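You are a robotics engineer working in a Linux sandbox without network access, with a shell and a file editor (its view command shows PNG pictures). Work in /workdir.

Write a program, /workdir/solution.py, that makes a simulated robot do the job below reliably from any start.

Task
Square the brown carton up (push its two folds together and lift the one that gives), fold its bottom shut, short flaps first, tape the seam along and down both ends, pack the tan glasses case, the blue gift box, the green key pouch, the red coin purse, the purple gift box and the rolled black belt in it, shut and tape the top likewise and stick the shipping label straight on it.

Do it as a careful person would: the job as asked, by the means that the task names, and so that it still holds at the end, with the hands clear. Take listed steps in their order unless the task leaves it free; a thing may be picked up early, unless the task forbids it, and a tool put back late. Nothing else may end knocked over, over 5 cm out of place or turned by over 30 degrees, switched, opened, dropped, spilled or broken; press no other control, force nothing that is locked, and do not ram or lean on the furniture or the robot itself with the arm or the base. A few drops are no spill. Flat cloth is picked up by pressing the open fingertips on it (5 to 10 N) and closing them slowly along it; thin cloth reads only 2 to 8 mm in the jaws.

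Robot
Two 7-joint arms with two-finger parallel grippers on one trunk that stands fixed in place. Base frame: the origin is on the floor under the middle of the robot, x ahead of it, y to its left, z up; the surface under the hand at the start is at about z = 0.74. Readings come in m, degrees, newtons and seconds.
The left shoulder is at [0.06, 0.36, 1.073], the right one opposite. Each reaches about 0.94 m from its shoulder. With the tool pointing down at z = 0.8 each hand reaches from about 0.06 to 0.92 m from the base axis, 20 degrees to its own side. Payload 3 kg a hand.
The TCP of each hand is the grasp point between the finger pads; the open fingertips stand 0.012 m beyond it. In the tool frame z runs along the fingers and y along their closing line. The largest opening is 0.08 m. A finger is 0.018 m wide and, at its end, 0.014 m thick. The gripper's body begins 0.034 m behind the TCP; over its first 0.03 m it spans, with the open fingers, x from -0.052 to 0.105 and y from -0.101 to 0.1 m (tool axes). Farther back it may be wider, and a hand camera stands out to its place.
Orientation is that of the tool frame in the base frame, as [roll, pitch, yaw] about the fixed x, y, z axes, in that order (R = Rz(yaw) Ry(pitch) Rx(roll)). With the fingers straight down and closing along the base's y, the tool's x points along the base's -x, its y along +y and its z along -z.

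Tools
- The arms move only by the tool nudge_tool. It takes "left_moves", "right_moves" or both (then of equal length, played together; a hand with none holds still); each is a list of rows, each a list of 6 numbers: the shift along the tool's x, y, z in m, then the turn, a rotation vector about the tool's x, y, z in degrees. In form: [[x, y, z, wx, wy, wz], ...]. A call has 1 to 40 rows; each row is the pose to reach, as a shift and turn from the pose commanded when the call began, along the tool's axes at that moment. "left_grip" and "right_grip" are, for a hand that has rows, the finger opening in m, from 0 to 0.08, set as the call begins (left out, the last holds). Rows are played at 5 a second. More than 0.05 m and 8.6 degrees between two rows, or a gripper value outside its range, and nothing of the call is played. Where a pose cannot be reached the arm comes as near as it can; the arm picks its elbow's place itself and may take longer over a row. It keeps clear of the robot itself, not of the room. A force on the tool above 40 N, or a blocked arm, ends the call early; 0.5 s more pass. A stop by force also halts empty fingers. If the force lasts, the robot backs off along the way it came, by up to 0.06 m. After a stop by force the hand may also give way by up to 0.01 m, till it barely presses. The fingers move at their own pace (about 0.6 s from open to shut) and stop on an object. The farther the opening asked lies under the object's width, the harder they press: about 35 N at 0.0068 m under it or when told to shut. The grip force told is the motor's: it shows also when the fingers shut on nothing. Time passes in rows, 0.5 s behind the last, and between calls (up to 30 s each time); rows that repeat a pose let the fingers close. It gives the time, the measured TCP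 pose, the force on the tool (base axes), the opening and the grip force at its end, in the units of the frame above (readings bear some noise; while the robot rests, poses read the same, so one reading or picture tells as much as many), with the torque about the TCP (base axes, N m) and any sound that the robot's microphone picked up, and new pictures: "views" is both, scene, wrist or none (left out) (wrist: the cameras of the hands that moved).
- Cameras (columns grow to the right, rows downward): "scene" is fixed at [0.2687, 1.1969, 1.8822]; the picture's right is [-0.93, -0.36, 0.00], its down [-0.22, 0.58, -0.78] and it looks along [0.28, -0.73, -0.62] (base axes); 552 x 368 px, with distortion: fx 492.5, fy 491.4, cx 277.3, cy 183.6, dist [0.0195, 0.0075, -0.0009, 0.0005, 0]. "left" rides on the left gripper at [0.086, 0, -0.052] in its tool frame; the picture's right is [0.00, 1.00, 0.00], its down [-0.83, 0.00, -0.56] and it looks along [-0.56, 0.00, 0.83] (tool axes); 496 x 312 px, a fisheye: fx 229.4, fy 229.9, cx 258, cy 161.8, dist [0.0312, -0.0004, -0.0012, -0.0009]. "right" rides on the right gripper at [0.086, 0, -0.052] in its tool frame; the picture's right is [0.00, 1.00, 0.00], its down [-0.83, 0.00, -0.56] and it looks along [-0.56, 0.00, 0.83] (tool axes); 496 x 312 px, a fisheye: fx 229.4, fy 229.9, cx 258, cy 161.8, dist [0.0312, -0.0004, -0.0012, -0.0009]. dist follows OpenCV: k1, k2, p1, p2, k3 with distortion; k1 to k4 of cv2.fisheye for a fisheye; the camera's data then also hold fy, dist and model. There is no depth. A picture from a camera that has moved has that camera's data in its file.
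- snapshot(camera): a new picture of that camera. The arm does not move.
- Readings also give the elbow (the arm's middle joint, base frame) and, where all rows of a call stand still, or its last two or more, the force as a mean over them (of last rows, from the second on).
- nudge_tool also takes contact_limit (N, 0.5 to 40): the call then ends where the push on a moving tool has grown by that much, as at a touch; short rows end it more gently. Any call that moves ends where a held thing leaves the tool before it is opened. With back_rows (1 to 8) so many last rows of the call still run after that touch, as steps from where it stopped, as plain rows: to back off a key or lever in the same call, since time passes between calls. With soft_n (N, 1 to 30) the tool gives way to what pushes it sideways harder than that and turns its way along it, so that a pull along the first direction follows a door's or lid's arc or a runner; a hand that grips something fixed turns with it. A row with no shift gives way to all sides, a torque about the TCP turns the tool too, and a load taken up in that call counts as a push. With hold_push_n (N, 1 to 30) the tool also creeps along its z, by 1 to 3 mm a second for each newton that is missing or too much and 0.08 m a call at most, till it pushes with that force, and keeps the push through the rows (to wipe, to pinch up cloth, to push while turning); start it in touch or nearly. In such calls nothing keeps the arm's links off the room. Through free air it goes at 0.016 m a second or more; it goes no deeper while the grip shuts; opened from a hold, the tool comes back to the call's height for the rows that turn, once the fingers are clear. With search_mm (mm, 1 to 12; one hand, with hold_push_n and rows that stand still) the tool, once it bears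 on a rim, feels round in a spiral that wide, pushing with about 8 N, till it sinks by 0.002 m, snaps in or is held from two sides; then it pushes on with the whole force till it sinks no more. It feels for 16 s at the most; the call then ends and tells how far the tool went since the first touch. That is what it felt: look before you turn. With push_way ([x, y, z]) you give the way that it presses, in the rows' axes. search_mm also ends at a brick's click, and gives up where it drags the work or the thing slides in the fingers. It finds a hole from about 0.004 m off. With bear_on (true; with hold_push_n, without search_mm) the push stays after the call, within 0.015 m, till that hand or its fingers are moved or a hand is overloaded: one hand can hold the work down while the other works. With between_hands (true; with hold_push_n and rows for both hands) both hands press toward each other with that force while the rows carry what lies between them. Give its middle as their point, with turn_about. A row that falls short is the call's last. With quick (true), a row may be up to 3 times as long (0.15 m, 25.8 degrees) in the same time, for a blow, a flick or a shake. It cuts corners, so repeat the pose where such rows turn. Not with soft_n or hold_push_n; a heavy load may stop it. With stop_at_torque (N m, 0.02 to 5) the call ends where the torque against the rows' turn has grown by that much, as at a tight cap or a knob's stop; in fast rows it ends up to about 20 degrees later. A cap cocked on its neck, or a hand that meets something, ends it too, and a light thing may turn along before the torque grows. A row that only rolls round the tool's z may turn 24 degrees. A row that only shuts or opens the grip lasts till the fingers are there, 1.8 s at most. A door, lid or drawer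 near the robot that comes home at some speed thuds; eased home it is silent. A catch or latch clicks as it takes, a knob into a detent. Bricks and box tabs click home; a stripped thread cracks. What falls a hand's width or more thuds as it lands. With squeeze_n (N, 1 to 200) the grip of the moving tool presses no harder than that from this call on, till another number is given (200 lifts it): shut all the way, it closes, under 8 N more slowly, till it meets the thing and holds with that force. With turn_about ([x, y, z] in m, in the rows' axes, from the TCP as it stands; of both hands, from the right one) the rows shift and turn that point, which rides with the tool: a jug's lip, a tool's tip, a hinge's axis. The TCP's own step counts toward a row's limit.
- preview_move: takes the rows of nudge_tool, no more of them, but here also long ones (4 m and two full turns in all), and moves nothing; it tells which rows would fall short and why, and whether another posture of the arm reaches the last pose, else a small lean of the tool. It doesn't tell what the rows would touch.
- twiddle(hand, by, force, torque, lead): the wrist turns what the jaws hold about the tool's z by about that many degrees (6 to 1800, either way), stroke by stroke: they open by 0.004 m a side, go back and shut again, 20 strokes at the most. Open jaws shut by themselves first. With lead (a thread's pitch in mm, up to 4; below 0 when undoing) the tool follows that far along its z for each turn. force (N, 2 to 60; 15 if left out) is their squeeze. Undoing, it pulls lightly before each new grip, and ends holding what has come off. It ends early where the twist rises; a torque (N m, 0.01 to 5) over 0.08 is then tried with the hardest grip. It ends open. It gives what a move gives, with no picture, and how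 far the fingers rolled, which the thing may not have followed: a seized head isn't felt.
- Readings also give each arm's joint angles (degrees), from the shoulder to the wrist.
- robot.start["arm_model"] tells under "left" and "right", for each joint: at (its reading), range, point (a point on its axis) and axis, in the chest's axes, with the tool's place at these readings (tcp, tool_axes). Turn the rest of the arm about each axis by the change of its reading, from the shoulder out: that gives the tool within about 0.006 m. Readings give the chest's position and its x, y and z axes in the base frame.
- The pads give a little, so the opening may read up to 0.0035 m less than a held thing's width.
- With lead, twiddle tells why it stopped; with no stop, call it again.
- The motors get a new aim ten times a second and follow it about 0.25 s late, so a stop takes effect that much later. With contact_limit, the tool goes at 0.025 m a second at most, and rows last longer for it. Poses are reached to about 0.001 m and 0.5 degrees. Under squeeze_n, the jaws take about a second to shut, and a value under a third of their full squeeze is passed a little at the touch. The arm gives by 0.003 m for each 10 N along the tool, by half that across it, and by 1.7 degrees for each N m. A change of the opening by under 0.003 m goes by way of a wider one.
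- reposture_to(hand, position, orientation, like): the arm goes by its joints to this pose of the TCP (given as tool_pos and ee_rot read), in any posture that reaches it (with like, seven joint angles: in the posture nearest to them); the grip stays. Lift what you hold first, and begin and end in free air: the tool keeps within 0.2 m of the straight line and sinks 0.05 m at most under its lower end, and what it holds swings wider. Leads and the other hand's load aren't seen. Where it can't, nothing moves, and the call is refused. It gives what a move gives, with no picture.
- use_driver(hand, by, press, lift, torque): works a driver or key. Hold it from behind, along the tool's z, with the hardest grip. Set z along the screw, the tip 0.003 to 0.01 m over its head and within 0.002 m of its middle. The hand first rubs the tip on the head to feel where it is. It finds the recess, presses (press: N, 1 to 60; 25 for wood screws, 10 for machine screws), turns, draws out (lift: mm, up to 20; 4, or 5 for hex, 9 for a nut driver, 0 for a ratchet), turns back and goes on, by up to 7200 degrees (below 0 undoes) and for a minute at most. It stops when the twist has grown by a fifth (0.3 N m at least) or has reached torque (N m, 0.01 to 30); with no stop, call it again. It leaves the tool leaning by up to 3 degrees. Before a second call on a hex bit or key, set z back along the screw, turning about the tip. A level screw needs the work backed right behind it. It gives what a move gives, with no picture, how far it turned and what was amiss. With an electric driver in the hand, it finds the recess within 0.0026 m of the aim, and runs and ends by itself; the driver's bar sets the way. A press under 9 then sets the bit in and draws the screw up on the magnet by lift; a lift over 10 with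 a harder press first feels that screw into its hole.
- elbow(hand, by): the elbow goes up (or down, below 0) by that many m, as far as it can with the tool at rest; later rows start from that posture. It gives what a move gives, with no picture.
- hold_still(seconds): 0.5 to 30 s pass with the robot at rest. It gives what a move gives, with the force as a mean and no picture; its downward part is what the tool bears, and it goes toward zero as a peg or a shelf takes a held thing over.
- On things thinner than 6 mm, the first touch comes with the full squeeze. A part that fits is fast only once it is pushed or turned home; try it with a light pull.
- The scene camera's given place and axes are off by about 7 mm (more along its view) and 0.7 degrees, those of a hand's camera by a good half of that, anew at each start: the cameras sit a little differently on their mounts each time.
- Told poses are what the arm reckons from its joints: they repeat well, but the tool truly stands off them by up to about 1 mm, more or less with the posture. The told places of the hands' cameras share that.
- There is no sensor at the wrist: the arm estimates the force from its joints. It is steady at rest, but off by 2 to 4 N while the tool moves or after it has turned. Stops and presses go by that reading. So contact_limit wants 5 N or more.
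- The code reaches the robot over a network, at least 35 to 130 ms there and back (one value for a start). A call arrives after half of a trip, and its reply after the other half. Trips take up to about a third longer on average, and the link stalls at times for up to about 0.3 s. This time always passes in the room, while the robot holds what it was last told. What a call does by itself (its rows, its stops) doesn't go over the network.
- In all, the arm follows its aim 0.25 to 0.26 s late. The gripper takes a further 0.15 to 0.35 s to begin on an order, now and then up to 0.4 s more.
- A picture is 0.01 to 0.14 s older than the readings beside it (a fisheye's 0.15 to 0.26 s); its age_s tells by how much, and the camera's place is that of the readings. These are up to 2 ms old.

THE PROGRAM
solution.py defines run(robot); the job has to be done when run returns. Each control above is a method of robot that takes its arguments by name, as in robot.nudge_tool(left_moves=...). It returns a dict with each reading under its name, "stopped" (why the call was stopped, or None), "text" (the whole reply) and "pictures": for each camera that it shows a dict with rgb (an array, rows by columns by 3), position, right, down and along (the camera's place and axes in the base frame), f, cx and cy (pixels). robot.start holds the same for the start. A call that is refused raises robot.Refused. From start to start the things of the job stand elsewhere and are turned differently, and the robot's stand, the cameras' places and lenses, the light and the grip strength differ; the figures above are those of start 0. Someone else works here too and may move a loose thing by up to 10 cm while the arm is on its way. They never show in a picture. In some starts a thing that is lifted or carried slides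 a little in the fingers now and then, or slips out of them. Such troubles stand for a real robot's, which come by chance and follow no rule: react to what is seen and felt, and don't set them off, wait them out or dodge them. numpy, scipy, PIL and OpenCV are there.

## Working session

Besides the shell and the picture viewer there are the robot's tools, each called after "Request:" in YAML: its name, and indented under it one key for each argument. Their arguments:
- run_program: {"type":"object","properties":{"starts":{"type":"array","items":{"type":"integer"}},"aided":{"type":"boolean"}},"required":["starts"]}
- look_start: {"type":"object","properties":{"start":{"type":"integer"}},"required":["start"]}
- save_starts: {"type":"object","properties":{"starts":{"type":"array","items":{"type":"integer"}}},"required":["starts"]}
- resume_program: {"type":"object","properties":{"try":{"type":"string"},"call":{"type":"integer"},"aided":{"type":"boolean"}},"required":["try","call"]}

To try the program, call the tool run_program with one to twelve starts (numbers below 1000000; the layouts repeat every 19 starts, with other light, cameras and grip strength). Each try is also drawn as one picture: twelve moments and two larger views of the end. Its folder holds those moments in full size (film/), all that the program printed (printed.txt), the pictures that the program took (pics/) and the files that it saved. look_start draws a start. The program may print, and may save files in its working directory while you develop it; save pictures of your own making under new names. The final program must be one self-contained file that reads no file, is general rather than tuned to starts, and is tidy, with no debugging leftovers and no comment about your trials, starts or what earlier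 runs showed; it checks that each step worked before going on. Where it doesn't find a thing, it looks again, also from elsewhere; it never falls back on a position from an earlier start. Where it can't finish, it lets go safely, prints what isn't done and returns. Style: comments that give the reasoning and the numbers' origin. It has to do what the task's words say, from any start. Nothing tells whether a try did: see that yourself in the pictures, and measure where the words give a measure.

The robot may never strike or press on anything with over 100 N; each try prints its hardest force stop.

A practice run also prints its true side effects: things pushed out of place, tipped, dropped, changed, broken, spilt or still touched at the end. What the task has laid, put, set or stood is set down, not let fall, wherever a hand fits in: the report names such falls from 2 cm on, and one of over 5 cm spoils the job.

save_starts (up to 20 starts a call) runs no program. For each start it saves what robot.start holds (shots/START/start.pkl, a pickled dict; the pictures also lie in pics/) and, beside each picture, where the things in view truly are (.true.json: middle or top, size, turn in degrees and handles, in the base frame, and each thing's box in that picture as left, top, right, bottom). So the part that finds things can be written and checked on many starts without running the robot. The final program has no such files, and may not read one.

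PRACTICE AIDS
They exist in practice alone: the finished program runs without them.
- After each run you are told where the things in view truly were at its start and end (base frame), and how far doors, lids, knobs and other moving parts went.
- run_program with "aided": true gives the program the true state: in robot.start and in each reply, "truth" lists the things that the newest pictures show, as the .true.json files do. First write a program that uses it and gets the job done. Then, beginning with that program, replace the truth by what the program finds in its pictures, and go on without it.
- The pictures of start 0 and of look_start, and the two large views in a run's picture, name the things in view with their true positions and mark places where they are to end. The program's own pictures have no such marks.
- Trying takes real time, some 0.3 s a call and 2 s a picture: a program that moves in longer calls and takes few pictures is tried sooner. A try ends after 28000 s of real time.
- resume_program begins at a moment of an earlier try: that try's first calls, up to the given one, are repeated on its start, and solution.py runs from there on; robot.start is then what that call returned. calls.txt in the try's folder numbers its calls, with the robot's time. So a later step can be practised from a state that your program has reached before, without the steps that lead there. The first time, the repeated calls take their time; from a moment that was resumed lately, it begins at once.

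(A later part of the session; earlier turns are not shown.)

```bash
cd /workdir && cat src/f_plan.py
```

```text
# ---------------------------------------------------------------------------- planning

class Solid:
    """The room that a thing takes, as blocks (x0, x1, y0, y1, z0, z1, radius of the upright edges)."""

    def __init__(self, *blocks):
        blocks = np.array(blocks, float)
        self.centres = (blocks[:, 0:6:2] + blocks[:, 1:6:2]) / 2
        self.halves = (blocks[:, 1:6:2] - blocks[:, 0:6:2]) / 2
        self.radii = blocks[:, 6]
        rims = []
        for centre, half, radius in zip(self.centres, self.halves, self.radii):
            ring = rounded(*2 * half[:2], radius + 1e-6)
            for a, b in zip(ring, np.roll(ring, 1, 0)):
                count = int(np.linalg.norm(b - a) / 0.012 + 0.9)
                rims += [centre + np.r_[a + (b - a) * i / count, 0] for i in range(count)]
        self.rim = np.array(rims)

    def distance(self, place, points):
        beyond = abs(apply(inverse(place), points)[:, None] - self.centres) - self.halves
        flat = beyond[..., :2] + self.radii[:, None]
        flat = np.linalg.norm(np.maximum(flat, 0), axis=2) + np.minimum(flat.max(2), 0) - self.radii
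        both = np.stack([flat, beyond[..., 2]], 2)
        return (np.linalg.norm(np.maximum(both, 0), axis=2) + np.minimum(both.max(2), 0)).min()


def centred(half_x, half_y, z0, z1, radius=0.0):
    return -half_x, half_x, -half_y, half_y, z0, z1, radius


SOLIDS = {
    GUN: Solid((-0.122, 0.008, -0.011, 0.011, 0, 0.045, 0), (0.016, 0.126, -0.029, 0.081, 0, 0.058, 0.055),
               (0.098, 0.188, -0.047, 0.01, 0, 0.056, 0.012), (-0.022, 0.038, 0.03, 0.047, 0, 0.008, 0)),
    LABEL: Solid((-0.034, 0.086, -0.06, 0.06, 0, FEEDER_HEIGHT, 0), (-0.06, 0, -0.04, 0.04, 0.04, 0.078, 0)),
    **{name: Solid(centred(item.length / 2, item.width / 2, 0, item.height, item.width / 2 * item.round))
       for name, item in ITEMS.items()}}
FLAT_SOLID = Solid(centred(FLAP_END, FOLD, 0, 0.014))
SQUARING_ROOM = Solid(centred(FLAP_END, FOLD, 0, 0.05), centred(0.04, FOLD + 0.03, 0, 0.05))
ELBOW_ROOM = Solid(centred(0.07, 0.07, 0, 0.05, 0.07))      # round an item that a hand is to get at
TURNING_RADIUS = np.hypot(END, FLANK)
TURNING_ROOM = Solid(centred(TURNING_RADIUS, TURNING_RADIUS, 0, 0.05, TURNING_RADIUS))
# What the gun and the hanging label add to the hand that carries them, as points in its frame.
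GUN_LOAD = [apply(inverse(GUN_GRIP), SOLIDS[GUN].rim * [1, 1, k]) for k in (0, 2)]
LABEL_LOAD = prism(rectangle(-LABEL_WIDTH / 2, LABEL_WIDTH / 2, -0.02, 0), 0, LABEL_LENGTH)

# The height of the walls' middle: on the open top flaps, and on the shut bottom.
ON_FLAPS, ON_BOTTOM = FLAP_END, LONG_CREASE + 0.001
FLOOR = 2 * BOARD
SPREAD = -33                # flaps that were bent out by 70 degrees rest here


def standing(middle, short=None, long=None):
    """The shape and the solid of the standing carton, for these angles of its upper flaps."""
    top = middle + LONG_CREASE
    blocks = [centred(END, FLANK, 0, top + (BOARD if long is None else FLAP))]
    if SPREAD in np.ravel(long):
        blocks.append(centred(LENGTH / 2, FLANK + 0.05, top + 0.03, top + 0.075))
    if short == SPREAD:
        blocks.append(centred(END + 0.05, WIDTH / 2, top + 0.03, top + 0.075))
    return box_shape(middle, short, long), Solid(*blocks)


def lying(angle):
    return tube_shape(angle), Solid(centred(FLAP_END, END + 0.02, 0, 2 * FLANK))


def clearance(points, obstacles):
    """The least distance of the points from the (solid, pose) pairs."""
    return min([solid.distance(place, points) for solid, place in obstacles], default=1.0)


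def gap(solid, place, obstacles):
    """The least distance of a solid from the obstacles; below 0 where one is in the other."""
    return min([min(other.distance(there, apply(place, solid.rim)), solid.distance(place, apply(there, other.rim)))
                for other, there in obstacles], default=1.0)


def swept(poses, points):
    return np.vstack([apply(tool, points) for tool in poses])


def things(places, names):
    return [(SOLIDS[name], places[name]) for name in names if name in places]


def station_at(y):
    """Where the carton is taped. Only near this line can the right arm both reach the far wall with
    the gun upright and fold up enough for the near one; it follows from the arm's joint ranges."""
    left = max(y, 0)
    return level(0.645 - 0.15 * left, y, -12 + 35 * left)


def across(station):
    """The carton bottom up with its seam along y, so that each hand has a short flap."""
    return level(0.645, station[1, 3], -90)


def packing_place(station):
    """The same for the top; on the left it is brought near enough for the right hand to reach into it."""
    y = min(station[1, 3], 0.1)
    return level(0.645 - 0.45 * max(y, 0), y, -90)


def plan_station(places):
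    """The station nearest the middle with room to turn the carton over and to reach gun and label."""
    fixed, carton, options = things(places, (GUN, LABEL)), standing(ON_FLAPS)[1], []
    fetching = swept([places[GUN] @ GUN_GRIP,
                      places[LABEL] @ shift(-0.02, 0, FEEDER_HEIGHT) @ pinching_tab(0)[0]], hand_points(0.06))
    for y in np.arange(-0.08, 0.165, 0.01):
        station = station_at(y)
        clamps = [station @ shift(z=ON_BOTTOM) @ clamping(hand, FLANK + room, 0.01, 0, 30)
                  for hand in HANDS for room in (0, 0.02)]
        room = min(gap(TURNING_ROOM, station, fixed), clearance(swept(clamps, hand_points(0.07)), fixed),
                   carton.distance(station, fetching),
                   *(gap(carton, between(place(station), station, share), fixed)
                     for place in (across, packing_place) for share in (0, 0.3, 0.6)))
        crowd = sum(gap(TURNING_ROOM, station, [item]) < 0.015 for item in things(places, ITEMS))
        options.append((abs(y) + 0.05 * crowd + 20 * max(0, 0.02 - room), y))
    return station_at(min(options)[1])


def plan_drag(places):
    """A way for the flat carton to a place near the table's edge with room for the fingers at both folds.

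    The gun and the feeder must not be touched; items cost extra, as they have to be moved first.
    """
    start, fixed, loose = places[CARTON], things(places, (GUN, LABEL)), things(places, ITEMS)
    hands = np.vstack([swept([pushing_left_fold(2, -0.01)], hand_points(0.04)),
                       swept([lifting_right_fold(2, -0.01)], hand_points(0.08)),
                       swept([shift(z=FLANK) @ clamping(hand, END + 0.025, 0.05, -55) for hand in HANDS],
                             hand_points(0.035))])
    goals = []
    for y, yaw in product(start[1, 3] + np.arange(-0.08, 0.085, 0.01), range(-15, 16, 5)):
        goal = level(0.615, y, yaw)
        room = min(gap(SQUARING_ROOM, goal, fixed), clearance(apply(goal, hands), fixed))
        crowd = sum(gap(SQUARING_ROOM, goal, [item]) < 0.01 for item in loose)
        goals.append((0.3 * abs(y - start[1, 3]) + 0.002 * abs(yaw) + 0.05 * crowd + 20 * max(0, 0.015 - room), goal))
    goal = min(goals, key=lambda option: option[0])[1]
    ways = []
    for dx, dy, share in product((0, 0.03), np.arange(-0.03, 0.035, 0.01), (0, 0.5, 1)):
        via = pose(between(start, goal, 0.5)[:3, 3] + [dx, dy, 0], between(start, goal, share)[:3, :3])
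        way = subdivide([start, via, goal], 0.015, 4)
        squeeze = max(0.006 - gap(FLAT_SOLID, place, fixed) for place in way)
        crowd = sum(gap(*item, [(FLAT_SOLID, place) for place in way]) < 0.003 for item in loose)
        ways.append((dx + abs(dy) + 0.02 * abs(share - 0.5) + 0.05 * crowd + 30 * max(0, squeeze), way))
    return min(ways, key=lambda option: option[0])[1]


APPROACH = shift(z=-0.07)       # from here the hand camera looks straight at what is to be gripped
UP = shift(z=0.07)
JAW_ROOM = 0.018                # the fingers open this much wider than the thing


def can_work(hand, tool, opening, obstacles):
    """Whether the hand can come to this pose, with 6 mm to spare all round."""
    flange = tool[:3, 3] - WRIST_TO_TCP * tool[:3, 2] - SHOULDER[hand]
    along = flange @ tool[:3, 2]
    if np.hypot(along, np.sqrt(flange @ flange - along ** 2) - 0.088) > 0.713:     # upper arm and forearm
        return False
    points = swept([tool, tool @ shift(z=-0.03), tool @ APPROACH, shift(z=0.03) @ tool, UP @ tool], hand_points(opening))
    if points[:, 2].min() < TABLE + 0.002 or clearance(points, obstacles) < 0.006:
        return False
    postures = from_park(hand, [tool @ APPROACH, tool])
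    return bool(postures) and clearance(arm_points(hand, postures[-1]), obstacles) > ARM_RADIUS


def hands_for(place):
    """The hands that may reach a place, the nearer first."""
    return sorted((hand for hand in HANDS if SIDE[hand] * place[1, 3] > -0.2),
                  key=lambda hand: -SIDE[hand] * place[1, 3])


def turns_for(place, spacing):
    """The ways the hand can be turned on a thing, those with the camera toward the robot first."""
    return sorted(range(0, 360, spacing), key=lambda turn: -(place @ level(0, 0, turn, 0))[0, 0])


class Hold(NamedTuple):
    """A hand on an item: the tool in the item's frame, the fingers' opening before they take hold,
    and the width that they then shut on (0 where they only press on its top)."""
    hand: str
    tool: np.ndarray
    opening: float
    width: float = 0.0

    def works(self, place, obstacles):
        return can_work(self.hand, place @ self.tool, self.opening, obstacles)


def packing_hold(name, place, obstacles):
    """A grasp with which the item can go straight into the carton, or None."""
    item = ITEMS[name]
    if clearance(swept([shift(z=z) @ place for z in (0.05, 0.13)], SOLIDS[name].rim), obstacles) < 0.003:
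        return None     # an end of it lies under the label's tab or under a spread flap
    holds = (Hold(hand, grasping(item, turn), item.width + JAW_ROOM, item.width)
             for hand, turn in product(hands_for(place), turns_for(place, 15 if item.round else 180)))
    return next((hold for hold in holds if hold.works(place, obstacles)), None)


def carrying_holds(name, place):
    """Grasps that only have to move the item, the most upright first."""
    item = ITEMS[name]
    spacing = 30 if item.round else 90 if item.length < 0.072 else 180
    for lean, hand, turn in product((0, 10, -10, 20, -20, 30, 38), hands_for(place), turns_for(place, spacing)):
        width = item.length if turn % 180 else item.width
        yield Hold(hand, grasping(item, turn, lean, 0), min(0.08, width + JAW_ROOM), width)


def sliding_holds(name, place):
    """Fingertips on the middle of the item's top. A leaning hand reaches up to 0.1 m farther."""
    tips = prism(rectangle(-FINGER_HALF_WIDTH, FINGER_HALF_WIDTH, -0.016, 0.016), TIP, TIP)[0]
    leans = [(0, 0), *product((15, 25, 33, 40, 46), range(0, 360, 20))]
    for (lean, toward), hand, turn in product(leans, hands_for(place), turns_for(np.eye(4), 15)):
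        rotation = rot(Z, toward) @ rot(Y, lean) @ rot(Z, turn) @ DOWN
        heights = tips @ rotation[2]
        lowest = tips[heights < heights.min() + 0.001].mean(0)
        yield Hold(hand, inverse(place) @ at(place[:3, 3] + ITEMS[name].height * Z, rotation, lowest), 0.004)


def plan_shift(name, place, obstacles, reserved, bare, wedging):
    """(hold, goal) that brings an item to where it can be packed from, or at least picked up; or None.

    The first of the reserved rooms is that of the open carton. Sliding is tried before carrying,
    as the fingers then need no room beside the item, unless it is one of those that have wedged.
    """
    solid = SOLIDS[name]

    def on_table(spot):
        cells = np.int32((apply(spot, solid.rim)[:, :2] - [MAP_X[0], MAP_Y[0]]) / MAP_STEP)
        return bare[tuple(np.clip(cells, 0, np.array(bare.shape) - 1).T)].all()

    def ready(spot, margin):
        rim = apply(spot, solid.rim)
        return (on_table(spot) and clearance(rim, obstacles) > margin and clearance(rim, reserved) > 0.02
                and all(packing_hold(name, shift(*error) @ spot, obstacles + reserved[:1])
                        for error in ((0.008, 0.006), (0.008, -0.006))))

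    least = min(gap(solid, place, obstacles) - 0.001, 0.008)
    slides = []
    for heading in range(0, 360, 15):
        for distance in np.arange(0.01, 0.2, 0.01):
            spot = shift(distance * cos(heading), distance * sin(heading)) @ place
            if not on_table(spot) or gap(solid, spot, obstacles) < least:
                break
            slides.append(spot)
    spots = [level(x, y, yaw) for x, y, yaw in
             product(np.arange(0.58, 0.85, 0.02), place[1, 3] + np.arange(-0.4, 0.41, 0.02), range(0, 360, 30))]
    for options in (slides, spots):
        options.sort(key=lambda spot: np.dot(apart(spot, place), (1, 0.0005)))
    presses, grasps = (list(islice((hold for hold in holds(name, place) if hold.works(place, obstacles)), 4))
                       for holds in (sliding_holds, carrying_holds))

    def graspable(spot):
        return any(hold.works(spot, obstacles) and hold.works(shift(0.01) @ spot, obstacles)
                   for hold in carrying_holds(name, spot))

    for holds, goals, good in (([] if name in wedging else presses, slides, lambda spot: ready(spot, 0.03)),
                               (grasps, spots, lambda spot: ready(spot, 0.035)),
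                               (presses, slides, lambda spot: ready(spot, 0.008)),
                               ([] if grasps else presses, slides, graspable)):
        for goal in filter(good, goals if holds else []):
            for hold in holds:
                passed = [goal] if hold.width else subdivide([place, goal], 0.025, 90)[::-1]
                if all(hold.works(spot, obstacles) for spot in passed):
                    return hold, goal
    return None


def plan_toppling(name, place, obstacles):
    """(hold, goal) that draws the top of an upright item sideways, toward more room, until it tips over."""
    def room(way):
        landing = apply(place, [(0, way * ITEMS[name].height, 0.01)])
        return min(clearance(landing, obstacles), landing[0, 0] - 0.55, 0.04) - 0.01 * landing[0, 0]

    goal = place @ shift(y=max((1, -1), key=room) * (ITEMS[name].width + 0.01))
    for hold in sliding_holds(name, place):
        if hold.works(place, obstacles) and hold.works(goal, obstacles):
            return hold, goal
    raise Trouble(f"the fingers cannot get at the {name}")


def plan_next_shift(name, places, carton, reserved, bare, wedging):
    """(item, hold, goal) of the next move toward freeing this item: its own, or else a neighbour's."""
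    def around(*absent):
        return things(places, [other for other in SOLIDS if other not in absent]) + [carton]

    plan = plan_shift(name, places[name], around(name), reserved, bare, wedging)
    if plan:
        return name, *plan
    neighbours = [other for other in ITEMS if other in places and other != name]
    for other in sorted(neighbours, key=lambda other: apart(places[other], places[name])[0])[:2]:
        wish = plan_shift(name, places[name], around(name, other), reserved, bare, wedging)
        if wish:
            lane = [(ELBOW_ROOM, between(places[name], wish[1], share)) for share in (0, 0.5, 1)]
            plan = plan_shift(other, places[other], around(other), reserved + lane, bare, wedging)
            if plan:
                return other, *plan
    return None
```

```bash
cd /workdir && cat src/g_bench.py src/z_debug.py src/mk.py
```

```text
# ---------------------------------------------------------------------------- looking and travelling

def viewpoint(x, y, yaw, z=1.08):
    return pose((x, y, z), rot(Z, yaw) @ rot(Y, -8) @ DOWN)


# Pairs of poses for the left and the right hand. The first three cover the table, and with their
# different turns they calibrate the cameras; the others serve if something is not found.
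SURVEY = [(viewpoint(0.55, 0.50, 0), viewpoint(0.55, -0.06, 0)),
          (viewpoint(0.55, 0.14, 0), viewpoint(0.55, -0.42, 0)),
          (viewpoint(0.72, 0.33, -100), viewpoint(0.72, -0.24, 100)),
          (viewpoint(0.68, 0.30, 60, 1.12), viewpoint(0.68, -0.20, -60, 1.12)),
          (viewpoint(0.72, 0.58, -45, 1.12), viewpoint(0.72, -0.48, 45, 1.12))]
SHAPES = {GUN: GUN_SHAPE, LABEL: LABEL_SHAPE, **{name: item.shape for name, item in ITEMS.items()}}
# The share of its outline that must meet an edge: a thing in plain view has 0.8 to 1, a wrong match about 0.4.
FOUND, CLEAR = 0.55, 0.75
MOVED_AT_MOST = 0.13        # someone else may move a thing by 0.1 m


def yaw_of(place):
    return np.degrees(np.arctan2(place[1, 0], place[0, 0]))


class Bench:
    """Knows where the things on the table are, and takes the hands past them."""

    def __init__(self, robot):
        self.arms = Arms(robot)
        self.mounts = {hand: np.zeros(6) for hand in HANDS}
        self.places = {}
        self.carton_shape, self.carton_solid = FLAT_SHAPE, FLAT_SOLID
        self.bare = None

    def shape(self, name):
        return self.carton_shape if name == CARTON else SHAPES[name]

    def obstacles(self, *absent):
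        carton = [(self.carton_solid, self.places[CARTON])] if CARTON in self.places else []
        return things(self.places, [name for name in SOLIDS if name not in absent]) + carton

    def route(self, hand, goal, load):
        """Up, across and down, as low as the things allow, so that a load has not far to fall."""
        start, points = self.arms.aim[hand], np.vstack([hand_points(0.08), *load])
        for height in np.arange(0.82, 1.3, 0.03):
            ends = [shift(z=max(0, height - tool[2, 3])) @ tool for tool in (start, goal)]
            way = [ends[0]] + swing(hand, self.arms.joints(hand), *ends)
            passed = swept(subdivide(way, 0.02, 10), points)
            if passed[:, 2].min() > TABLE + 0.015 and clearance(passed, self.obstacles()) > 0.018:
                break
        return way + [goal]

    def travel(self, goals, load=(), step=0.048, turn=8.4, **options):
        """Through free air to these poses; load holds points of what is carried, in the tool frame."""
        def go():       # two still rows at the end, since pictures are up to 0.26 s old
            routes = {hand: self.route(hand, goal, load) for hand, goal in goals.items()}
            self.arms.move(routes, step, turn, rest=2, **options)

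        try:
            go()
        except OutOfReach:      # an arm is wound up from its last work
            for hand in goals:
                self.arms.straighten(hand)
            go()
        for hand in goals:
            self.arms.settle(hand)

    def park(self, *hands):
        away = {hand: PARK[hand] for hand in hands if np.dot(apart(self.arms.aim[hand], PARK[hand]), (100, 1)) > 3}
        if away:
            self.travel(away, grip=0.08)
        for hand in hands:
            self.arms.straighten(hand)

    def look(self, *hands):
        return [View(self.arms.robot.snapshot(camera=hand)["pictures"][hand], hand,
                     self.arms.tool(hand), self.arms.opening(hand), self.mounts) for hand in hands]

    def find(self, name, views, near=None):
        """(support, pose) of the best match for a thing, anywhere or near a pose; support 0 if there is none."""
        if name in ITEMS:
            yaws = [0] if ITEMS[name].round else np.arange(-90, 90, 15)
        elif near is not None:
            yaws = yaw_of(near) + np.arange(-36, 37, 6)
        else:
            yaws = np.arange(-180, 180, 8) if name == GUN else np.arange(-90, 90, 5)
        allowed = near is None or np.hypot(MAP_X[:, None] - near[0, 3], MAP_Y - near[1, 3]) < MOVED_AT_MOST
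        best, tried = (0, None), []
        for score, coarse in search(views, self.shape(name), yaws, allowed, name in ITEMS):
            if score > 0.25 and best[0] < CLEAR and all(np.dot(apart(coarse, other), (1, 0.001)) > 0.025 for other in tried):
                tried.append(coarse)
                (place,), (support,) = fit(views, [(self.shape(name), coarse)], (16, 8, 4, 2) if name == CARTON else (8, 4, 2))
                best = max(best, (support, place), key=lambda option: option[0])
        return best

    def overview(self):
        """Ever more views of the whole table."""
        views = []
        for count, poses in enumerate(SURVEY, 1):
            self.travel(dict(zip(HANDS, poses)), grip=0.08)
            views += self.look(*HANDS)
            if count >= 3:
                yield views

    def survey(self, names):
        """Look over the whole table for these things, from more places until all are seen clearly."""
        for views in self.overview():
            found = {name: self.find(name, views, None if name in ITEMS else self.places.get(name)) for name in names}
            if not self.places:     # the first look, before which the cameras' mounts are not known
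                seen = {name: (self.shape(name), place) for name, (support, place) in found.items() if support}
                if seen:
                    fit(views, seen.values(), (12, 5, 2), calibrate=True)
                found = {name: self.find(name, views) for name in names}
            if all(support > CLEAR for support, _ in found.values()):
                break
        missing = [name for name in names if found[name][0] < FOUND]
        if missing:
            raise Trouble("not seen on the table: " + ", ".join(missing))
        self.places.update({name: place for name, (_, place) in found.items()})
        return views

    def map_table(self, views):
        """Where an item may be put: seen as table, or only hidden by one of the known things."""
        table = colour_map(views, ["table"])[0] > 0.5
        table = cv2.morphologyEx(np.uint8(table), cv2.MORPH_OPEN, np.ones((7, 7))) > 0
        rows, columns = np.flatnonzero(table.sum(1) > 60), np.flatnonzero(table.sum(0) > 40)
        top = np.zeros_like(table)
        top[rows[0] + 3:rows[-1], columns[0] + 5:columns[-1] - 5] = True       # 12 to 20 mm off the edges
        hidden = np.zeros(table.shape, np.uint8)
        for solid, place in self.obstacles():
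            cells = (apply(place, solid.rim)[:, :2] - [MAP_X[0], MAP_Y[0]]) / MAP_STEP
            cv2.fillConvexPoly(hidden, cv2.convexHull(np.int32(cells[:, ::-1])), 1)
        self.bare = top & (table | (cv2.dilate(hidden, np.ones((21, 21))) > 0))
        self.bare |= cv2.dilate(hidden, np.ones((5, 5))).astype(bool) & (MAP_X >= MAP_X[rows[0]])[:, None]

    def locate(self, name, views):
        """Update a thing's place from close views. Gives how far it was off, or None if it is not seen."""
        known, shape = self.places[name], self.shape(name)
        (place,), (support,) = fit(views, [(shape, known)], (12, 5, 2))
        if support < CLEAR:
            support, place = max((support, place), self.find(name, views, known), key=lambda option: option[0])
        if support < FOUND:
            return None
        if name in ITEMS and ITEMS[name].round:
            place[:3, :3] = known[:3, :3]
        self.places[name] = place
        return np.dot(apart(place, known), (1, 0.001))

    def visit(self, name, viewpoints, **options):
        """Look at a thing from poses that are given in its frame, until they see it where it is thought to be."""
        for _ in range(4):
            self.travel({hand: self.places[name] @ tool for hand, tool in viewpoints.items()}, **options)
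            off = self.locate(name, self.look(*viewpoints))
            if off is None:
                self.survey([name])
            elif off < 0.04:
                return
        raise Trouble(f"the {name} is not seen clearly")

    def watch_carton(self):
        """Both hands look down on the carton from its two sides, so that all its outline is in view."""
        height = max(0.30, (self.carton_solid.centres + self.carton_solid.halves)[:, 2].max() + 0.14)
        square = inverse(self.places[CARTON]) @ level(*self.places[CARTON][:2, 3], 0)
        self.visit(CARTON, {hand: square @ pose((-0.03, 0.19 * SIDE[hand], height), rot(Z, -80 * SIDE[hand]) @ DOWN)
                            for hand in HANDS}, grip=0.08)




# ======== debug harness
import pickle, base64, traceback, time as _time
def log(*a):
    with open('log.txt','a') as f: f.write(' '.join(map(str,a))+'\n')
print=log
def _p(T): return '%.0f %.0f %.0f'%tuple(T[:3,3]*1000)
class Spy:
    def __init__(s,r): s.r=r; s.start=r.start; s.Refused=r.Refused; s.n=N0; s.truth={}; s.fresh={}; s.ang={}
    def __getattr__(s,name):
        def call(**k):
            s.n+=1
            try: r=getattr(s.r,name)(**k)
            except Exception as e: log(' c%d'%s.n,name,'REFUSED',e); raise
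            if name=='snapshot':
                s.fresh={t['name']:t for t in r.get('truth') or []}; s.truth.update(s.fresh); o=['%s=%.0f'%(''.join(w[0] for w in n.split()[2:]),t['now']) for n,t in s.fresh.items() if 'now' in t and abs(t['now']-s.ang.get(n,0))>.7]
                s.ang.update({n:t['now'] for n,t in s.fresh.items() if 'now' in t and abs(t['now']-s.ang.get(n,0))>.7})
                if o: log(' c%d snap'%s.n,*o)
                return r
            if name=='preview_move': return r
            o=' c%d t%.0f'%(s.n,r['clock'])
            if name!='nudge_tool': o+=' '+name
            for h in HANDS:
                if h+'_moves' in k or name=='hold_still' or k.get('hand')==h: o+=' |%s %s F%s w%.0f'%(h[0].upper(),' '.join('%.0f'%(x*1000) for x in r[h+'_tool_pos']),','.join('%d'%round(x) for x in r[h+'_wrist_force']),r[h+'_grip_width']*1000)
            if 'right_moves' in k and abs(r['right_grip_width']-.023)<.002 and r['right_grasp_force']>10: o+=' T%s'%','.join('%.1f'%x for x in r['right_torque'])+' w%.1f'%(r['right_grip_width']*1000)
            log(o,r.get('heard') or '',*(['STOP',r['stopped'][:260]] if r['stopped'] else []),*['SHORT '+l[:220] for l in r['text'].split('\n') if 'out of reach' in l])
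            return r
        return call
def _true(job,name):
    d=job.arms.robot.truth; n={GUN:'red tape gun',CARTON:'brown carton'}.get(name,name)
    if name==CARTON and job.carton_solid.halves[0,0]<0.13:
        t=d.get('brown carton inside'); return t and level(*t['top'][:2],t['yaw'])
    n=n.split(' on ')[0]
    if n not in d: return None
    L=level(*d[n]['centre'][:2],d[n]['yaw'])
    if name==GUN: return L@shift(-.034,-.017)
    if name==LABEL: return L@level(0,0,90,0)
    if name==CARTON: return L@level(0,0,90,0)@shift(0,-.085 if job.carton_solid.halves[0,2]<.01 else 0)
    return L
def _err(job,name):
    T=_true(job,name); P=job.places[name]
    return '%s (%.0f %.0f %.1f)'%(name.split()[0],*P[:2,3]*1000,yaw_of(P))+('' if T is None else ' err(%.0f %.0f %.0f)'%(*(P-T)[:2,3]*1000,wrap(yaw_of(P)-yaw_of(T),180)*(name!=BELT)))
_fit,_search,_sup=fit,search,[]
def fit(*a,**k):
    r=_fit(*a,**k); _sup.append('f'+','.join('%.2f'%x for x in r[1])); return r
def search(*a,**k):
    r=_search(*a,**k); _sup.append('s%.2f'%r[0][0]); return r
class Dbg(Job):
    def look(s,*h):
        s.arms.robot.truth={} if not getattr(s,'_sv',0) else s.arms.robot.truth
        V=super().look(*h)
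        for v in V: v.src=(dict(v.picture,rgb=cv2.imencode('.png',np.uint8(v.picture['rgb']))[1]),v.hand,s.arms.tool(v.hand),s.arms.opening(v.hand))
        return V
    def locate(s,name,views,*a,**k):
        pickle.dump(dict(name=name,views=[v.src for v in views],mounts=s.mounts,prior=s.places[name],true=_true(s,name),carton=(s.carton_solid.halves[0],s.middle,s.short,s.long),places=s.places,truth=s.arms.robot.truth),open('loc_%d.pkl'%s.arms.robot.n,'wb'))
        _sup.clear(); r=super().locate(name,views,*a,**k); log('LOC',_err(s,name),'off',r and round(r*1000),*_sup); return r
    def survey(s,names,*a,**k):
        _sup.clear(); s._sv=1
        try: r=super().survey(names,*a,**k)
        except Trouble: log('SURVEY',*_sup); raise
        finally: s._sv=0
        pickle.dump(dict(names=names,views=[v.src for v in r],mounts=s.mounts,true={n:_true(s,n) for n in names}),open('sur_%d.pkl'%s.arms.robot.n,'wb'))
        log('SURVEY',len(r),*[n[:4]+_err(s,n).split('err')[-1] for n in names]); return r
    def handle_distance(s):
        r=super().handle_distance(); p=s.__dict__.pop('_hd',None)
        if s.arms.aim['right'][2,2]<-.9: s._hd=r
        else: log('droop',round(np.degrees((p-r)/.082),1))
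        return r
    def seen_inside(s,*a):
        r=super().seen_inside(*a); log('INSIDE %.2f'%r); return r
    def tape_contrasts(s):
        r=super().tape_contrasts(); log('TAPE',*['%.2f'%v for v in r.values()]); return r
    def check_label(s):
        try: super().check_label()
        finally: log('label',_sup[-1])
    def shift_item(s,name,hold,goal):
        log('SHIFT',name,hold.hand,'carry' if hold.width else 'slide',_p(goal)); return super().shift_item(name,hold,goal)
    def steps(s):
        def wrapped(i,text,f):
            def g():
                st={k:v for k,v in s.__dict__.items() if k not in('arms','carton_shape','carton_solid')}; st['aim']=s.arms.aim; st['load']=s.load and tuple(s.load)
                st['cs']=s.carton_shape.__dict__; st['cl']=s.carton_solid.__dict__
                pickle.dump((i,s.arms.robot.n,st),open('state_%d.pkl'%s.arms.robot.n,'wb')); log('STEP',i,text,'@%d'%s.arms.robot.n)
                try: f()
                except Trouble as e:
                    log('TROUBLE',e)
                    if HALT and not isinstance(e,Slipped): raise KeyError('halt')
                    raise
                if i==LAST<24:
                    st={k:v for k,v in s.__dict__.items() if k not in('arms','carton_shape','carton_solid')}; st['aim']=s.arms.aim; st['load']=s.load and tuple(s.load)
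                    st['cs']=s.carton_shape.__dict__; st['cl']=s.carton_solid.__dict__
                    pickle.dump((i+1,s.arms.robot.n,st),open('state_%d.pkl'%s.arms.robot.n,'wb')); raise KeyError('halt')
            return g
        return [(t,wrapped(i,t,f)) for i,(t,f) in enumerate(super().steps())][FIRST:LAST+1]
def peek(job,cam='scene'): job.arms.robot.snapshot(camera=cam)
def run(robot):
    job=Dbg(Spy(robot))
    if STATE:
        import zlib
        st=pickle.loads(zlib.decompress(base64.b64decode(STATE)))[2]; job.arms.aim=st.pop('aim')
        job.carton_shape=Shape.__new__(Shape); job.carton_shape.__dict__=st.pop('cs'); job.carton_solid=Solid.__new__(Solid); job.carton_solid.__dict__=st.pop('cl')
        job.__dict__.update(st); job.load=job.load and Load(*job.load); h=job.carton_solid.halves[0]
        job.carton_shape,job.carton_solid=standing(job.middle,job.short,job.long) if h[0]<.13 else (FLAT_SHAPE,FLAT_SOLID) if h[2]<.01 else lying(88)
    try:
        if 'experiment' in globals(): experiment(job)
        elif hasattr(job,'do'): job.do()
        else:
            for t,f in job.steps(): f()
    except Trouble: pass
    except KeyError as e:
        if 'halt' not in str(e): log('EXC',traceback.format_exc()[-700:])
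    except Exception: log('EXC',traceback.format_exc()[-700:])
    log('END @%d'%job.arms.robot.n)
#!/usr/bin/env python3
# mk.py final | mk.py LAST [state.pkl] [experiment.py]
import sys,glob,base64,pickle,zlib
src=''.join(open(f).read() for f in sorted(glob.glob('/workdir/src/[a-y]_*.py')))
if sys.argv[1]!='final':
    st=[a for a in sys.argv if a.endswith('.pkl')]; first=n0=0; S=''
    if st: b=open(st[0],'rb').read(); first,n0,_=pickle.loads(b); S=base64.b64encode(zlib.compress(b)).decode()
    src+='\nHALT=%d'%('halt' in sys.argv)+'\nFIRST,LAST,N0,STATE=%d,%s,%d,%r\n'%(first,sys.argv[1],n0,S)+open('/workdir/src/z_debug.py').read()
    for a in sys.argv[2:]:
        if a.endswith('.py'): src+=open(a).read()
compile(src,'s','exec'); open('/workdir/solution.py','w').write(src); G={'__name__':'x'}; exec(src,G)
import dis,builtins
def lint(c):
    for i in dis.get_instructions(c):
        if i.opname=='LOAD_GLOBAL' and i.argval not in G and not hasattr(builtins,i.argval) and i.argval!='experiment': print('UNDEFINED',i.argval,c.co_name)
    for k in c.co_consts:
        if hasattr(k,'co_code'): lint(k)
lint(compile(src,'s','exec'))
```

```bash
cd /workdir && sed -n 1,380p src/h_job.py
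```

```text
# ---------------------------------------------------------------------------- the job

TRIES = 5               # of one step, before the job is given up
TAPE_LEG = 0.044        # down the end walls: as long as can be without the two strips meeting

# (item, where along the seam it is set down, the level that it lies on, where its near side is pushed to).
# The three low items go to the ends, so that the short flaps can be bent down over them; the others
# make a stack of 86 mm in the middle, where the floor is one board lower.
PACKING = [(BLUE, 0.022, -BOARD, 0.060), (PURSE, -0.022, -BOARD, -0.066), (GREEN, -0.022, -BOARD, -0.029),
           (CASE, 0.009, -BOARD, 0), (PURPLE, 0.004, 0.028, 0), (BELT, 0.0, 0.056, 0)]


def both(frame, tool, values):
    """For each hand the path of tool(hand, value) in a frame."""
    return {hand: [frame @ tool(hand, value) for value in values] for hand in HANDS}


class Load(NamedTuple):
    """What a hand carries: where it was gripped, the opening that frees it, its corners in the tool frame."""
    name: str
    hand: str
    taken_at: np.ndarray
    opening: float
    corners: np.ndarray


class Job(Bench):
    """The steps. Each begins with a look, so that it can be tried again after a trouble."""

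    def __init__(self, robot):
        super().__init__(robot)
        self.station = None
        self.middle, self.short, self.long = ON_FLAPS, 0, 0
        self.load = None
        self.wedging = set()        # the items that would not slide
        self.droop = 0              # by how much the gun has turned in the fingers
        self.strip_cut = False      # a seam is taped, but the gun is not yet back
        self.lost = None            # what has left the fingers and is still to be found
        self.gun_home = None        # where the gun was gripped before it slipped, and so has to go back to

    def expect(self, place, short, long):
        """The carton now stands about here, with its upper flaps at these angles."""
        self.places[CARTON], self.short, self.long = place, short, long
        self.carton_shape, self.carton_solid = standing(self.middle, short, long)

    def short_creases(self):
        return self.places[CARTON] @ level(0, 0, 90, self.middle + SHORT_CREASE)

    def long_creases(self):
        return self.places[CARTON] @ shift(z=self.middle + LONG_CREASE)

    def press(self, hand, poses, way, force):
        """Go on through the poses until the push back along way has grown by force; gives the last one's index."""
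        self.arms.move({hand: self.arms.aim[hand]})
        free = self.arms.force(hand)
        for index, tool in enumerate(poses):
            self.arms.move({hand: tool}, step=0.002, rest=2)
            if (self.arms.force(hand) - free) @ way > force:
                return index
        raise Trouble("the hand felt nothing where it was to press")

    # ---- making room

    def look_around(self):
        self.map_table(self.survey([CARTON, GUN, LABEL, *ATTITUDES]))
        self.station = plan_station(self.places)

    def reserved(self):
        """The room for the open carton and for turning it."""
        return [(standing(ON_BOTTOM, SPREAD, SPREAD)[1], packing_place(self.station))] + [
            (TURNING_ROOM, between(place(self.station), self.station, 0.5)) for place in (across, packing_place)]

    def approach(self, name, hold):
        """Come above an item and look at it; False if it is not where the plan was made for."""
        self.park(*HANDS)
        self.travel({hold.hand: self.places[name] @ hold.tool @ APPROACH}, grip=0.08)
        off = self.locate(name, self.look(hold.hand))
        if off is None:
            self.survey([name])
        return off is not None and off < 0.012 and hold.works(self.places[name], self.obstacles(name))

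    def pick(self, name, hold):
        """From above the item: grip it and lift it a little."""
        hand, item, tool = hold.hand, ITEMS[name], self.places[name] @ hold.tool
        self.arms.move({hand: tool @ shift(z=-0.04)}, grip=hold.opening)
        if self.arms.move({hand: tool}, contact_limit=10):
            raise Trouble(f"the hand met something on its way to the {name}")
        width = self.arms.grip(hand, 0, squeeze=25)
        if abs(width - hold.width) > 0.005:
            self.arms.grip(hand, hold.opening)
            raise Trouble(f"the fingers shut to {width:.3f} m on the {name}")
        box = prism(rectangle(-item.length / 2, item.length / 2, -item.width / 2, item.width / 2), 0, item.height)
        self.load = Load(name, hand, tool, hold.opening, apply(inverse(hold.tool), box))
        self.arms.move({hand: [shift(z=0.01) @ tool, UP @ tool]})

    def put_down(self, hand, tool, opening):
        """Lower the load until it touches, for it may have slid in the fingers, and let go."""
        self.arms.move({hand: tool}, step=0.01, contact_limit=7)
        self.arms.grip(hand, opening)
        self.load, self.arms.trail = None, []

    def put_back(self):
        """Return the load to where it was taken from, gently enough for the heavy tape gun."""
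        _, hand, tool, opening, corners = self.load
        self.travel({hand: shift(z=0.11) @ tool}, corners, 0.025, 6)
        self.arms.move({hand: shift(z=0.012) @ tool}, step=0.012)
        self.put_down(hand, tool, opening)
        self.arms.move({hand: UP @ tool})

    def shift_item(self, name, hold, goal):
        hand, end = hold.hand, goal @ hold.tool
        if not self.approach(name, hold):
            return
        if hold.width:
            self.pick(name, hold)
            self.travel({hand: end @ APPROACH}, self.load.corners)
            self.arms.move({hand: shift(z=0.02) @ end})
            self.put_down(hand, end, hold.opening)
        else:
            start = self.places[name] @ hold.tool
            self.arms.move({hand: shift(z=0.006) @ start}, step=0.02, grip=hold.opening, rest=2)
            self.press(hand, [shift(z=-depth) @ start for depth in np.arange(0, 0.008, 0.001)], Z, 5)
            end[2, 3] = self.arms.aim[hand][2, 3]
            if self.arms.move({hand: end}, step=0.01, contact_limit=25):    # it rocks and wedges under the fingers
                self.wedging.add(name)
                end, goal = self.arms.aim[hand], shift(*(self.arms.aim[hand] - start)[:2, 3]) @ self.places[name]
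        self.places[name] = goal
        self.arms.move({hand: end @ APPROACH}, rest=2)
        self.arms.grip(hand, 0.08)
        if name in ATTITUDES and self.locate(name, self.look(hand)) is None:
            self.survey([name])

    def find_fallen(self, name):
        """Find an item that has slipped from the fingers, and lay it flat if it stands on a narrow face."""
        for _ in range(4):
            for attitude in ATTITUDES[name]:
                self.places.pop(attitude, None)
            for views in self.overview():
                found = {attitude: self.find(attitude, views) for attitude in ATTITUDES[name]}
                attitude = max(found, key=lambda key: found[key][0])
                support, place = found[attitude]
                if support > CLEAR:
                    break
            if support < FOUND:
                raise Trouble(f"the {name} is not seen on the table")
            self.places[attitude] = place
            if attitude == name:
                return
            self.shift_item(attitude, *plan_toppling(attitude, place, self.obstacles(attitude)))
        raise Trouble(f"the {name} does not lie flat")

    def free_item(self, name, reserved, is_free):
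        """Move the item, and neighbours that are in its way, until is_free(); False if that fails."""
        for _ in range(7):
            if is_free():
                return True
            plan = plan_next_shift(name, self.places, self.obstacles()[-1], reserved, self.bare, self.wedging)
            if plan is None:
                return False
            self.shift_item(*plan)
        return is_free()

    def clear(self, rooms):
        """Move all items out of these rooms."""
        for name in ITEMS:
            if name in self.places and not self.free_item(
                    name, self.reserved() + rooms, lambda: gap(SOLIDS[name], self.places[name], rooms) > 0.004):
                raise Trouble(f"the {name} is in the way and cannot be moved")

    def make_room(self):
        """Slide the flat carton to where the fingers fit beside both of its folds."""
        way = plan_drag(self.places)
        self.clear([(SQUARING_ROOM, way[-1]), (TURNING_ROOM, self.station)] + [(FLAT_SOLID, place) for place in way])
        planned_from = self.places[CARTON]
        self.watch_carton()
        start = self.places[CARTON]
        if apart(start, planned_from)[0] > 0.01:
            raise Trouble("the carton has been moved")
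        self.travel({hand: start @ pressing_flat(hand, -0.06) for hand in HANDS})
        # 2.5 mm into the card give about 6 N a hand; the pads hold on it better than it does on the table.
        self.arms.land({hand: start @ pressing_flat(hand, 0.0025) for hand in HANDS})
        self.arms.move({hand: [place @ pressing_flat(hand, 0.0025) for place in way] for hand in HANDS})
        self.arms.move(both(way[-1], pressing_flat, [-0.06]))
        self.places[CARTON] = way[-1]
        self.watch_carton()
        if np.dot(apart(self.places[CARTON], way[-1]), (1, 0.002)) > 0.016:
            raise Trouble("the carton did not slide along")
        # What lies behind or beside the station can be reached more easily now than past the open carton.
        for name in ATTITUDES:
            if abs(self.places[name][1, 3] - self.station[1, 3]) < 0.3:
                self.free_item(name, self.reserved() + [(SQUARING_ROOM, self.places[CARTON])], lambda: packing_hold(
                    name, self.places[name], self.obstacles(name)[:-1] + self.reserved()[:1]))

    # ---- erecting the carton

    def square_up(self):
        self.watch_carton()
        flat, arms = self.places[CARTON], self.arms

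        def at_folds(*stages):      # a stage is the walls' angle and how far each hand aims into its fold
            return {"left": [flat @ pushing_left_fold(*stage) for stage in stages],
                    "right": [flat @ lifting_right_fold(*stage) for stage in stages]}

        self.travel({hand: UP @ path[0] for hand, path in at_folds((2, -0.009)).items()}, grip=0.08)
        arms.grip("left", 0.04)
        arms.move(at_folds((2, -0.009)), step=0.02)
        free = self.squeeze()
        # The arms give 1 mm for each newton. Once it is lifted a little, the right fold gives at 10 to 20 N.
        arms.move(at_folds((2, 0.004), (8, 0.004), (8, 0.015)), step=0.005, rest=3)
        arms.move(at_folds((14, 0.01), (20, 0.007), (25, 0.006), (30, 0.005)), step=0.008, rest=2)
        if not 2 < self.squeeze() - free < 19:      # still flat, it would be 13 mm wider and take 25 N
            arms.move(at_folds((2, 0.004), (2, -0.009)), step=0.008)
            raise Trouble("the carton's fold did not give")
        arms.trail = []     # from here the way out leads up, not back under the folds
        arms.move(at_folds(*[(angle, np.interp(angle, [30, 60], [0.005, 0.002])) for angle in sweep(33, 88, 2.5)]))
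        arms.move({"right": flat @ bending_walls(90, 0.003)}, step=0.003)
        arms.move({"left": [shift(0, 0.02, 0.06) @ arms.aim["left"], shift(0, 0.18, 0.22) @ arms.aim["left"]]})
        # A crease keeps about two thirds of its bend, so the walls go on to just short of their
        # limit of 135 degrees in order to rest square.
        arms.move({"right": [flat @ bending_walls(angle, 0.003) for angle in sweep(90, 131, 3)]})
        arms.wait(55)
        arms.move({"right": [flat @ bending_walls(angle, 0.001) for angle in sweep(128, 88, 3)]})
        arms.move({"right": shift(z=0.05) @ arms.aim["right"]}, step=0.01)
        self.carton_shape, self.carton_solid = lying(88)

    def stand_up(self):
        """Clamp the tube by its short walls and stand it on its top flaps at the station."""
        self.watch_carton()
        start, end = self.places[CARTON] @ shift(z=FLANK), level(*across(self.station)[:2, 3], 0, TABLE + ON_FLAPS)

        def clamp(hand, room):      # high on the walls and rolled, to keep the gripper above the gun
            return clamping(hand, END + room, 0.05, -55)

        self.travel({hand: start @ clamp(hand, 0.03) for hand in HANDS}, grip=0.035)
        self.clamp(both(start, clamp, [-0.0035]))
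        height = TABLE + np.hypot(FLAP_END, FLANK) + 0.008
        turning = [pose(np.r_[between(start, end, s)[:2, 3], height], between(start, end, s)[:3, :3] @ rot(Y, 90 * s))
                   for s in np.linspace(0, 1, 14)]
        end = end @ pose(rotation=rot(Y, 90))
        self.arms.move({hand: [frame @ clamp(hand, -0.0035) for frame in turning + [shift(z=0.008) @ end]]
                        for hand in HANDS}, step=0.02)
        self.arms.move(both(end, clamp, [-0.0035]), step=0.004)
        self.arms.move(both(end, clamp, [0.035]), step=0.01)
        self.expect(across(self.station), 0, 0)

    def squeeze(self):
        """The force with which the hands are pushed apart."""
        return (self.arms.force("left") - self.arms.force("right"))[1] / 2

    def clamp(self, paths):
        """Close both hands on the carton and make sure that it is between them."""
        free = self.squeeze()
        self.arms.move(paths, step=0.01, rest=2)
        if self.squeeze() - free < 2.5:
            raise Trouble("the carton is not between the hands")

    def fold_short_flaps(self, angle, seconds):
        """Bend the short flaps so far and so long that they stay level, else the long ones jam on them.

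        A flap that is held for t seconds keeps about 0.52 + 0.028 ln t of its bend.
        """
        self.watch_carton()
        creases, first = self.short_creases(), self.short - 15
        self.travel({hand: UP @ creases @ folding_short(hand, first) for hand in HANDS}, grip=0.08)
        self.arms.move(both(creases, folding_short, sweep(first, 90, 8)), step=0.02)
        self.arms.move(both(creases, folding_short, sweep(90, angle, 5)), contact_limit=20)
        self.arms.wait(seconds)
        self.arms.move(both(creases, folding_short, sweep(angle - 10, 40, 10)))
        self.expect(self.places[CARTON], None, self.long)

    def turn_carton(self, hand, on_flap_at, angle, goal):
        """Take a flap, at this angle, between the fingers and slide the carton to the goal."""
        self.watch_carton()
        start = self.places[CARTON]
        self.park(OTHER[hand])
        self.travel({hand: start @ on_flap_at(angle) @ shift(z=-0.06)}, grip=0.05)
        self.arms.move({hand: start @ on_flap_at(angle)})
        if not 0.001 < self.arms.grip(hand, 0, squeeze=15) < 0.007:
            raise Trouble("the fingers missed the flap")
        self.arms.move({hand: [start @ on_flap_at(a) for a in sweep(angle, 0, 8)]
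                        + [between(start, goal, s) @ on_flap_at(0) for s in np.linspace(0, 1, 16)]})
        self.arms.grip(hand, 0.05)
        self.arms.move({hand: UP @ self.arms.aim[hand]})
        self.places[CARTON] = goal

    def turn_for_taping(self):
        def near_long_flap(angle):
            crease = pose((0, BOARD / 2 - FLANK, self.middle + LONG_CREASE), rot(X, -angle))
            return crease @ pose((0, 0, FLAP - 0.013), rot(Z, 180) @ DOWN)

        self.turn_carton("right", near_long_flap, self.long, self.station)
        self.expect(self.station, None, (self.long, 0.4 * self.long))       # the held flap springs partly back

    def fold_long_flaps(self):
        """Fold both; they spring back to about 48 degrees, and the left hand then holds them shut."""
        self.watch_carton()
        creases = self.long_creases()
        self.travel({hand: UP @ creases @ folding_long(hand, -48) for hand in HANDS}, grip=0.08)
        self.arms.move(both(creases, folding_long, sweep(-48, 0, 12)), step=0.02)
        if self.arms.move(both(creases, folding_long, sweep(0, 88, 5)), contact_limit=22):
            raise Trouble("the long flaps jam")
        self.arms.wait(10)
        self.arms.move(both(creases, folding_long, sweep(80, 20, 10)))
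        self.expect(self.places[CARTON], None, 50)

    # ---- taping

    def fetch_gun(self):
        self.visit(GUN, {"right": pose((0, 0, 0.22), DOWN)}, grip=0.08)
        tool = self.places[GUN] @ GUN_GRIP
        self.arms.move({"right": shift(z=0.04) @ tool}, grip=0.045)
        if self.arms.move({"right": tool}, contact_limit=10):
            raise Trouble("the hand met something on its way to the tape gun")
        # A push on the roller pries the jaws open, unless a finger is braced against the roll.
        # That is about 3 mm away; to be sure of it the fingers slide on, and push the gun along.
        self.arms.grip("right", GUN_HANDLE_WIDTH + 0.002)
        self.arms.move({"right": tool @ shift(-0.012)}, step=0.003)
        if abs(self.arms.grip("right", 0) - GUN_HANDLE_WIDTH) > 0.004:
            self.arms.grip("right", 0.045)
            raise Trouble("the fingers missed the tape gun's handle")
        home = tool @ shift(-0.003) if self.gun_home is None else self.gun_home
        self.load, self.gun_home = Load(GUN, "right", home, 0.045, GUN_LOAD), None

    def handle_distance(self):
        """How far the held gun's handle is from the hand camera, by how wide it looks."""
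        view, shares = self.look("right")[0], []
        for x in np.linspace(0.076, 0.088, 7):      # lines 80 mm long and 38 mm below the camera
            redness = view.tones_along(self.arms.tool("right"), (x, -0.04, -0.014), (x, 0.04, -0.014))[:, 0]
            shares.append(np.mean(redness > np.percentile(redness, 88) - 0.45))     # card is 0.6 less red
        return 0.038 * GUN_HANDLE_WIDTH / (0.08 * np.median(shares))

    def bring_to_station(self):
        """Slide the carton back if it has been dragged off the place where the gun reaches both ends."""
        self.watch_carton()
        if np.dot(apart(self.places[CARTON], self.station), (1, 0.002)) > 0.025:
            start, end = (place @ shift(z=self.middle) for place in (self.places[CARTON], self.station))
            self.park(*HANDS)
            self.travel({hand: start @ clamping_low(hand, 0.022) for hand in HANDS}, grip=0.07)
            self.clamp(both(start, clamping_low, [-0.004]))
            self.arms.move(both(end, clamping_low, [-0.004, 0.022]), step=0.01, turn=3)
            self.places[CARTON] = self.station
            self.park(*HANDS)
            self.watch_carton()

    def raise_gun(self):
        """Stand the gun up to the right of the far wall, from where it can pass behind the left hand.

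        While it is level its weight nearly turns it between the pads, so it is carried gently, and a
        turn is allowed for if it is more than the 3 degrees by which the measure may be off.
        """
        lying_flat = self.handle_distance()
        self.arms.move({"right": shift(z=0.05) @ self.arms.aim["right"]}, step=0.007)
        beside = shift(-0.02, -0.22) @ self.long_creases() @ taping(ON_WALL + 0.02, 0.03, 0)
        self.travel({"right": beside}, GUN_LOAD, 0.016, 5)
        droop = np.degrees((lying_flat - self.handle_distance()) / 0.082)
        if abs(droop) > 12:
            raise Trouble("the tape gun has turned in the fingers")
        self.droop = droop if abs(droop) > 3 else 0

    def gun_at(self, x, z, lean):
        return self.long_creases() @ taping(x, z, lean) @ pose(rotation=rot(Y, -self.droop))

    def roll(self, *places, step=0.004):
        self.arms.move({"right": [self.gun_at(*place) for place in places]}, step=step, turn=5)

    def tape_far_wall(self):
        self.roll((ON_WALL + 0.016, 0.03, 1), (ON_WALL + 0.013, -TAPE_LEG, 1), step=0.04)
        self.arms.sounds = ""
        # Arm and carton give about 13 mm before the tape's end takes; a softer try leaves no mark.
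        for x in ON_WALL - np.arange(0.013, 0.026, 0.003):
            self.roll((x + 0.012, -TAPE_LEG, 1), step=0.01)
            self.roll((x, -TAPE_LEG, 1), (x, -0.028, 1))
            if "rip" in self.arms.sounds:
                break
        else:
            raise Trouble("no tape came off the roll on the far wall")
        self.roll((x - 0.002, -0.025, 1), (x - 0.003, -0.004, 1))

    def tape_seam(self):
        # Round both edges the roller stays clear of the card, where it would catch; the tape wraps by itself.
```

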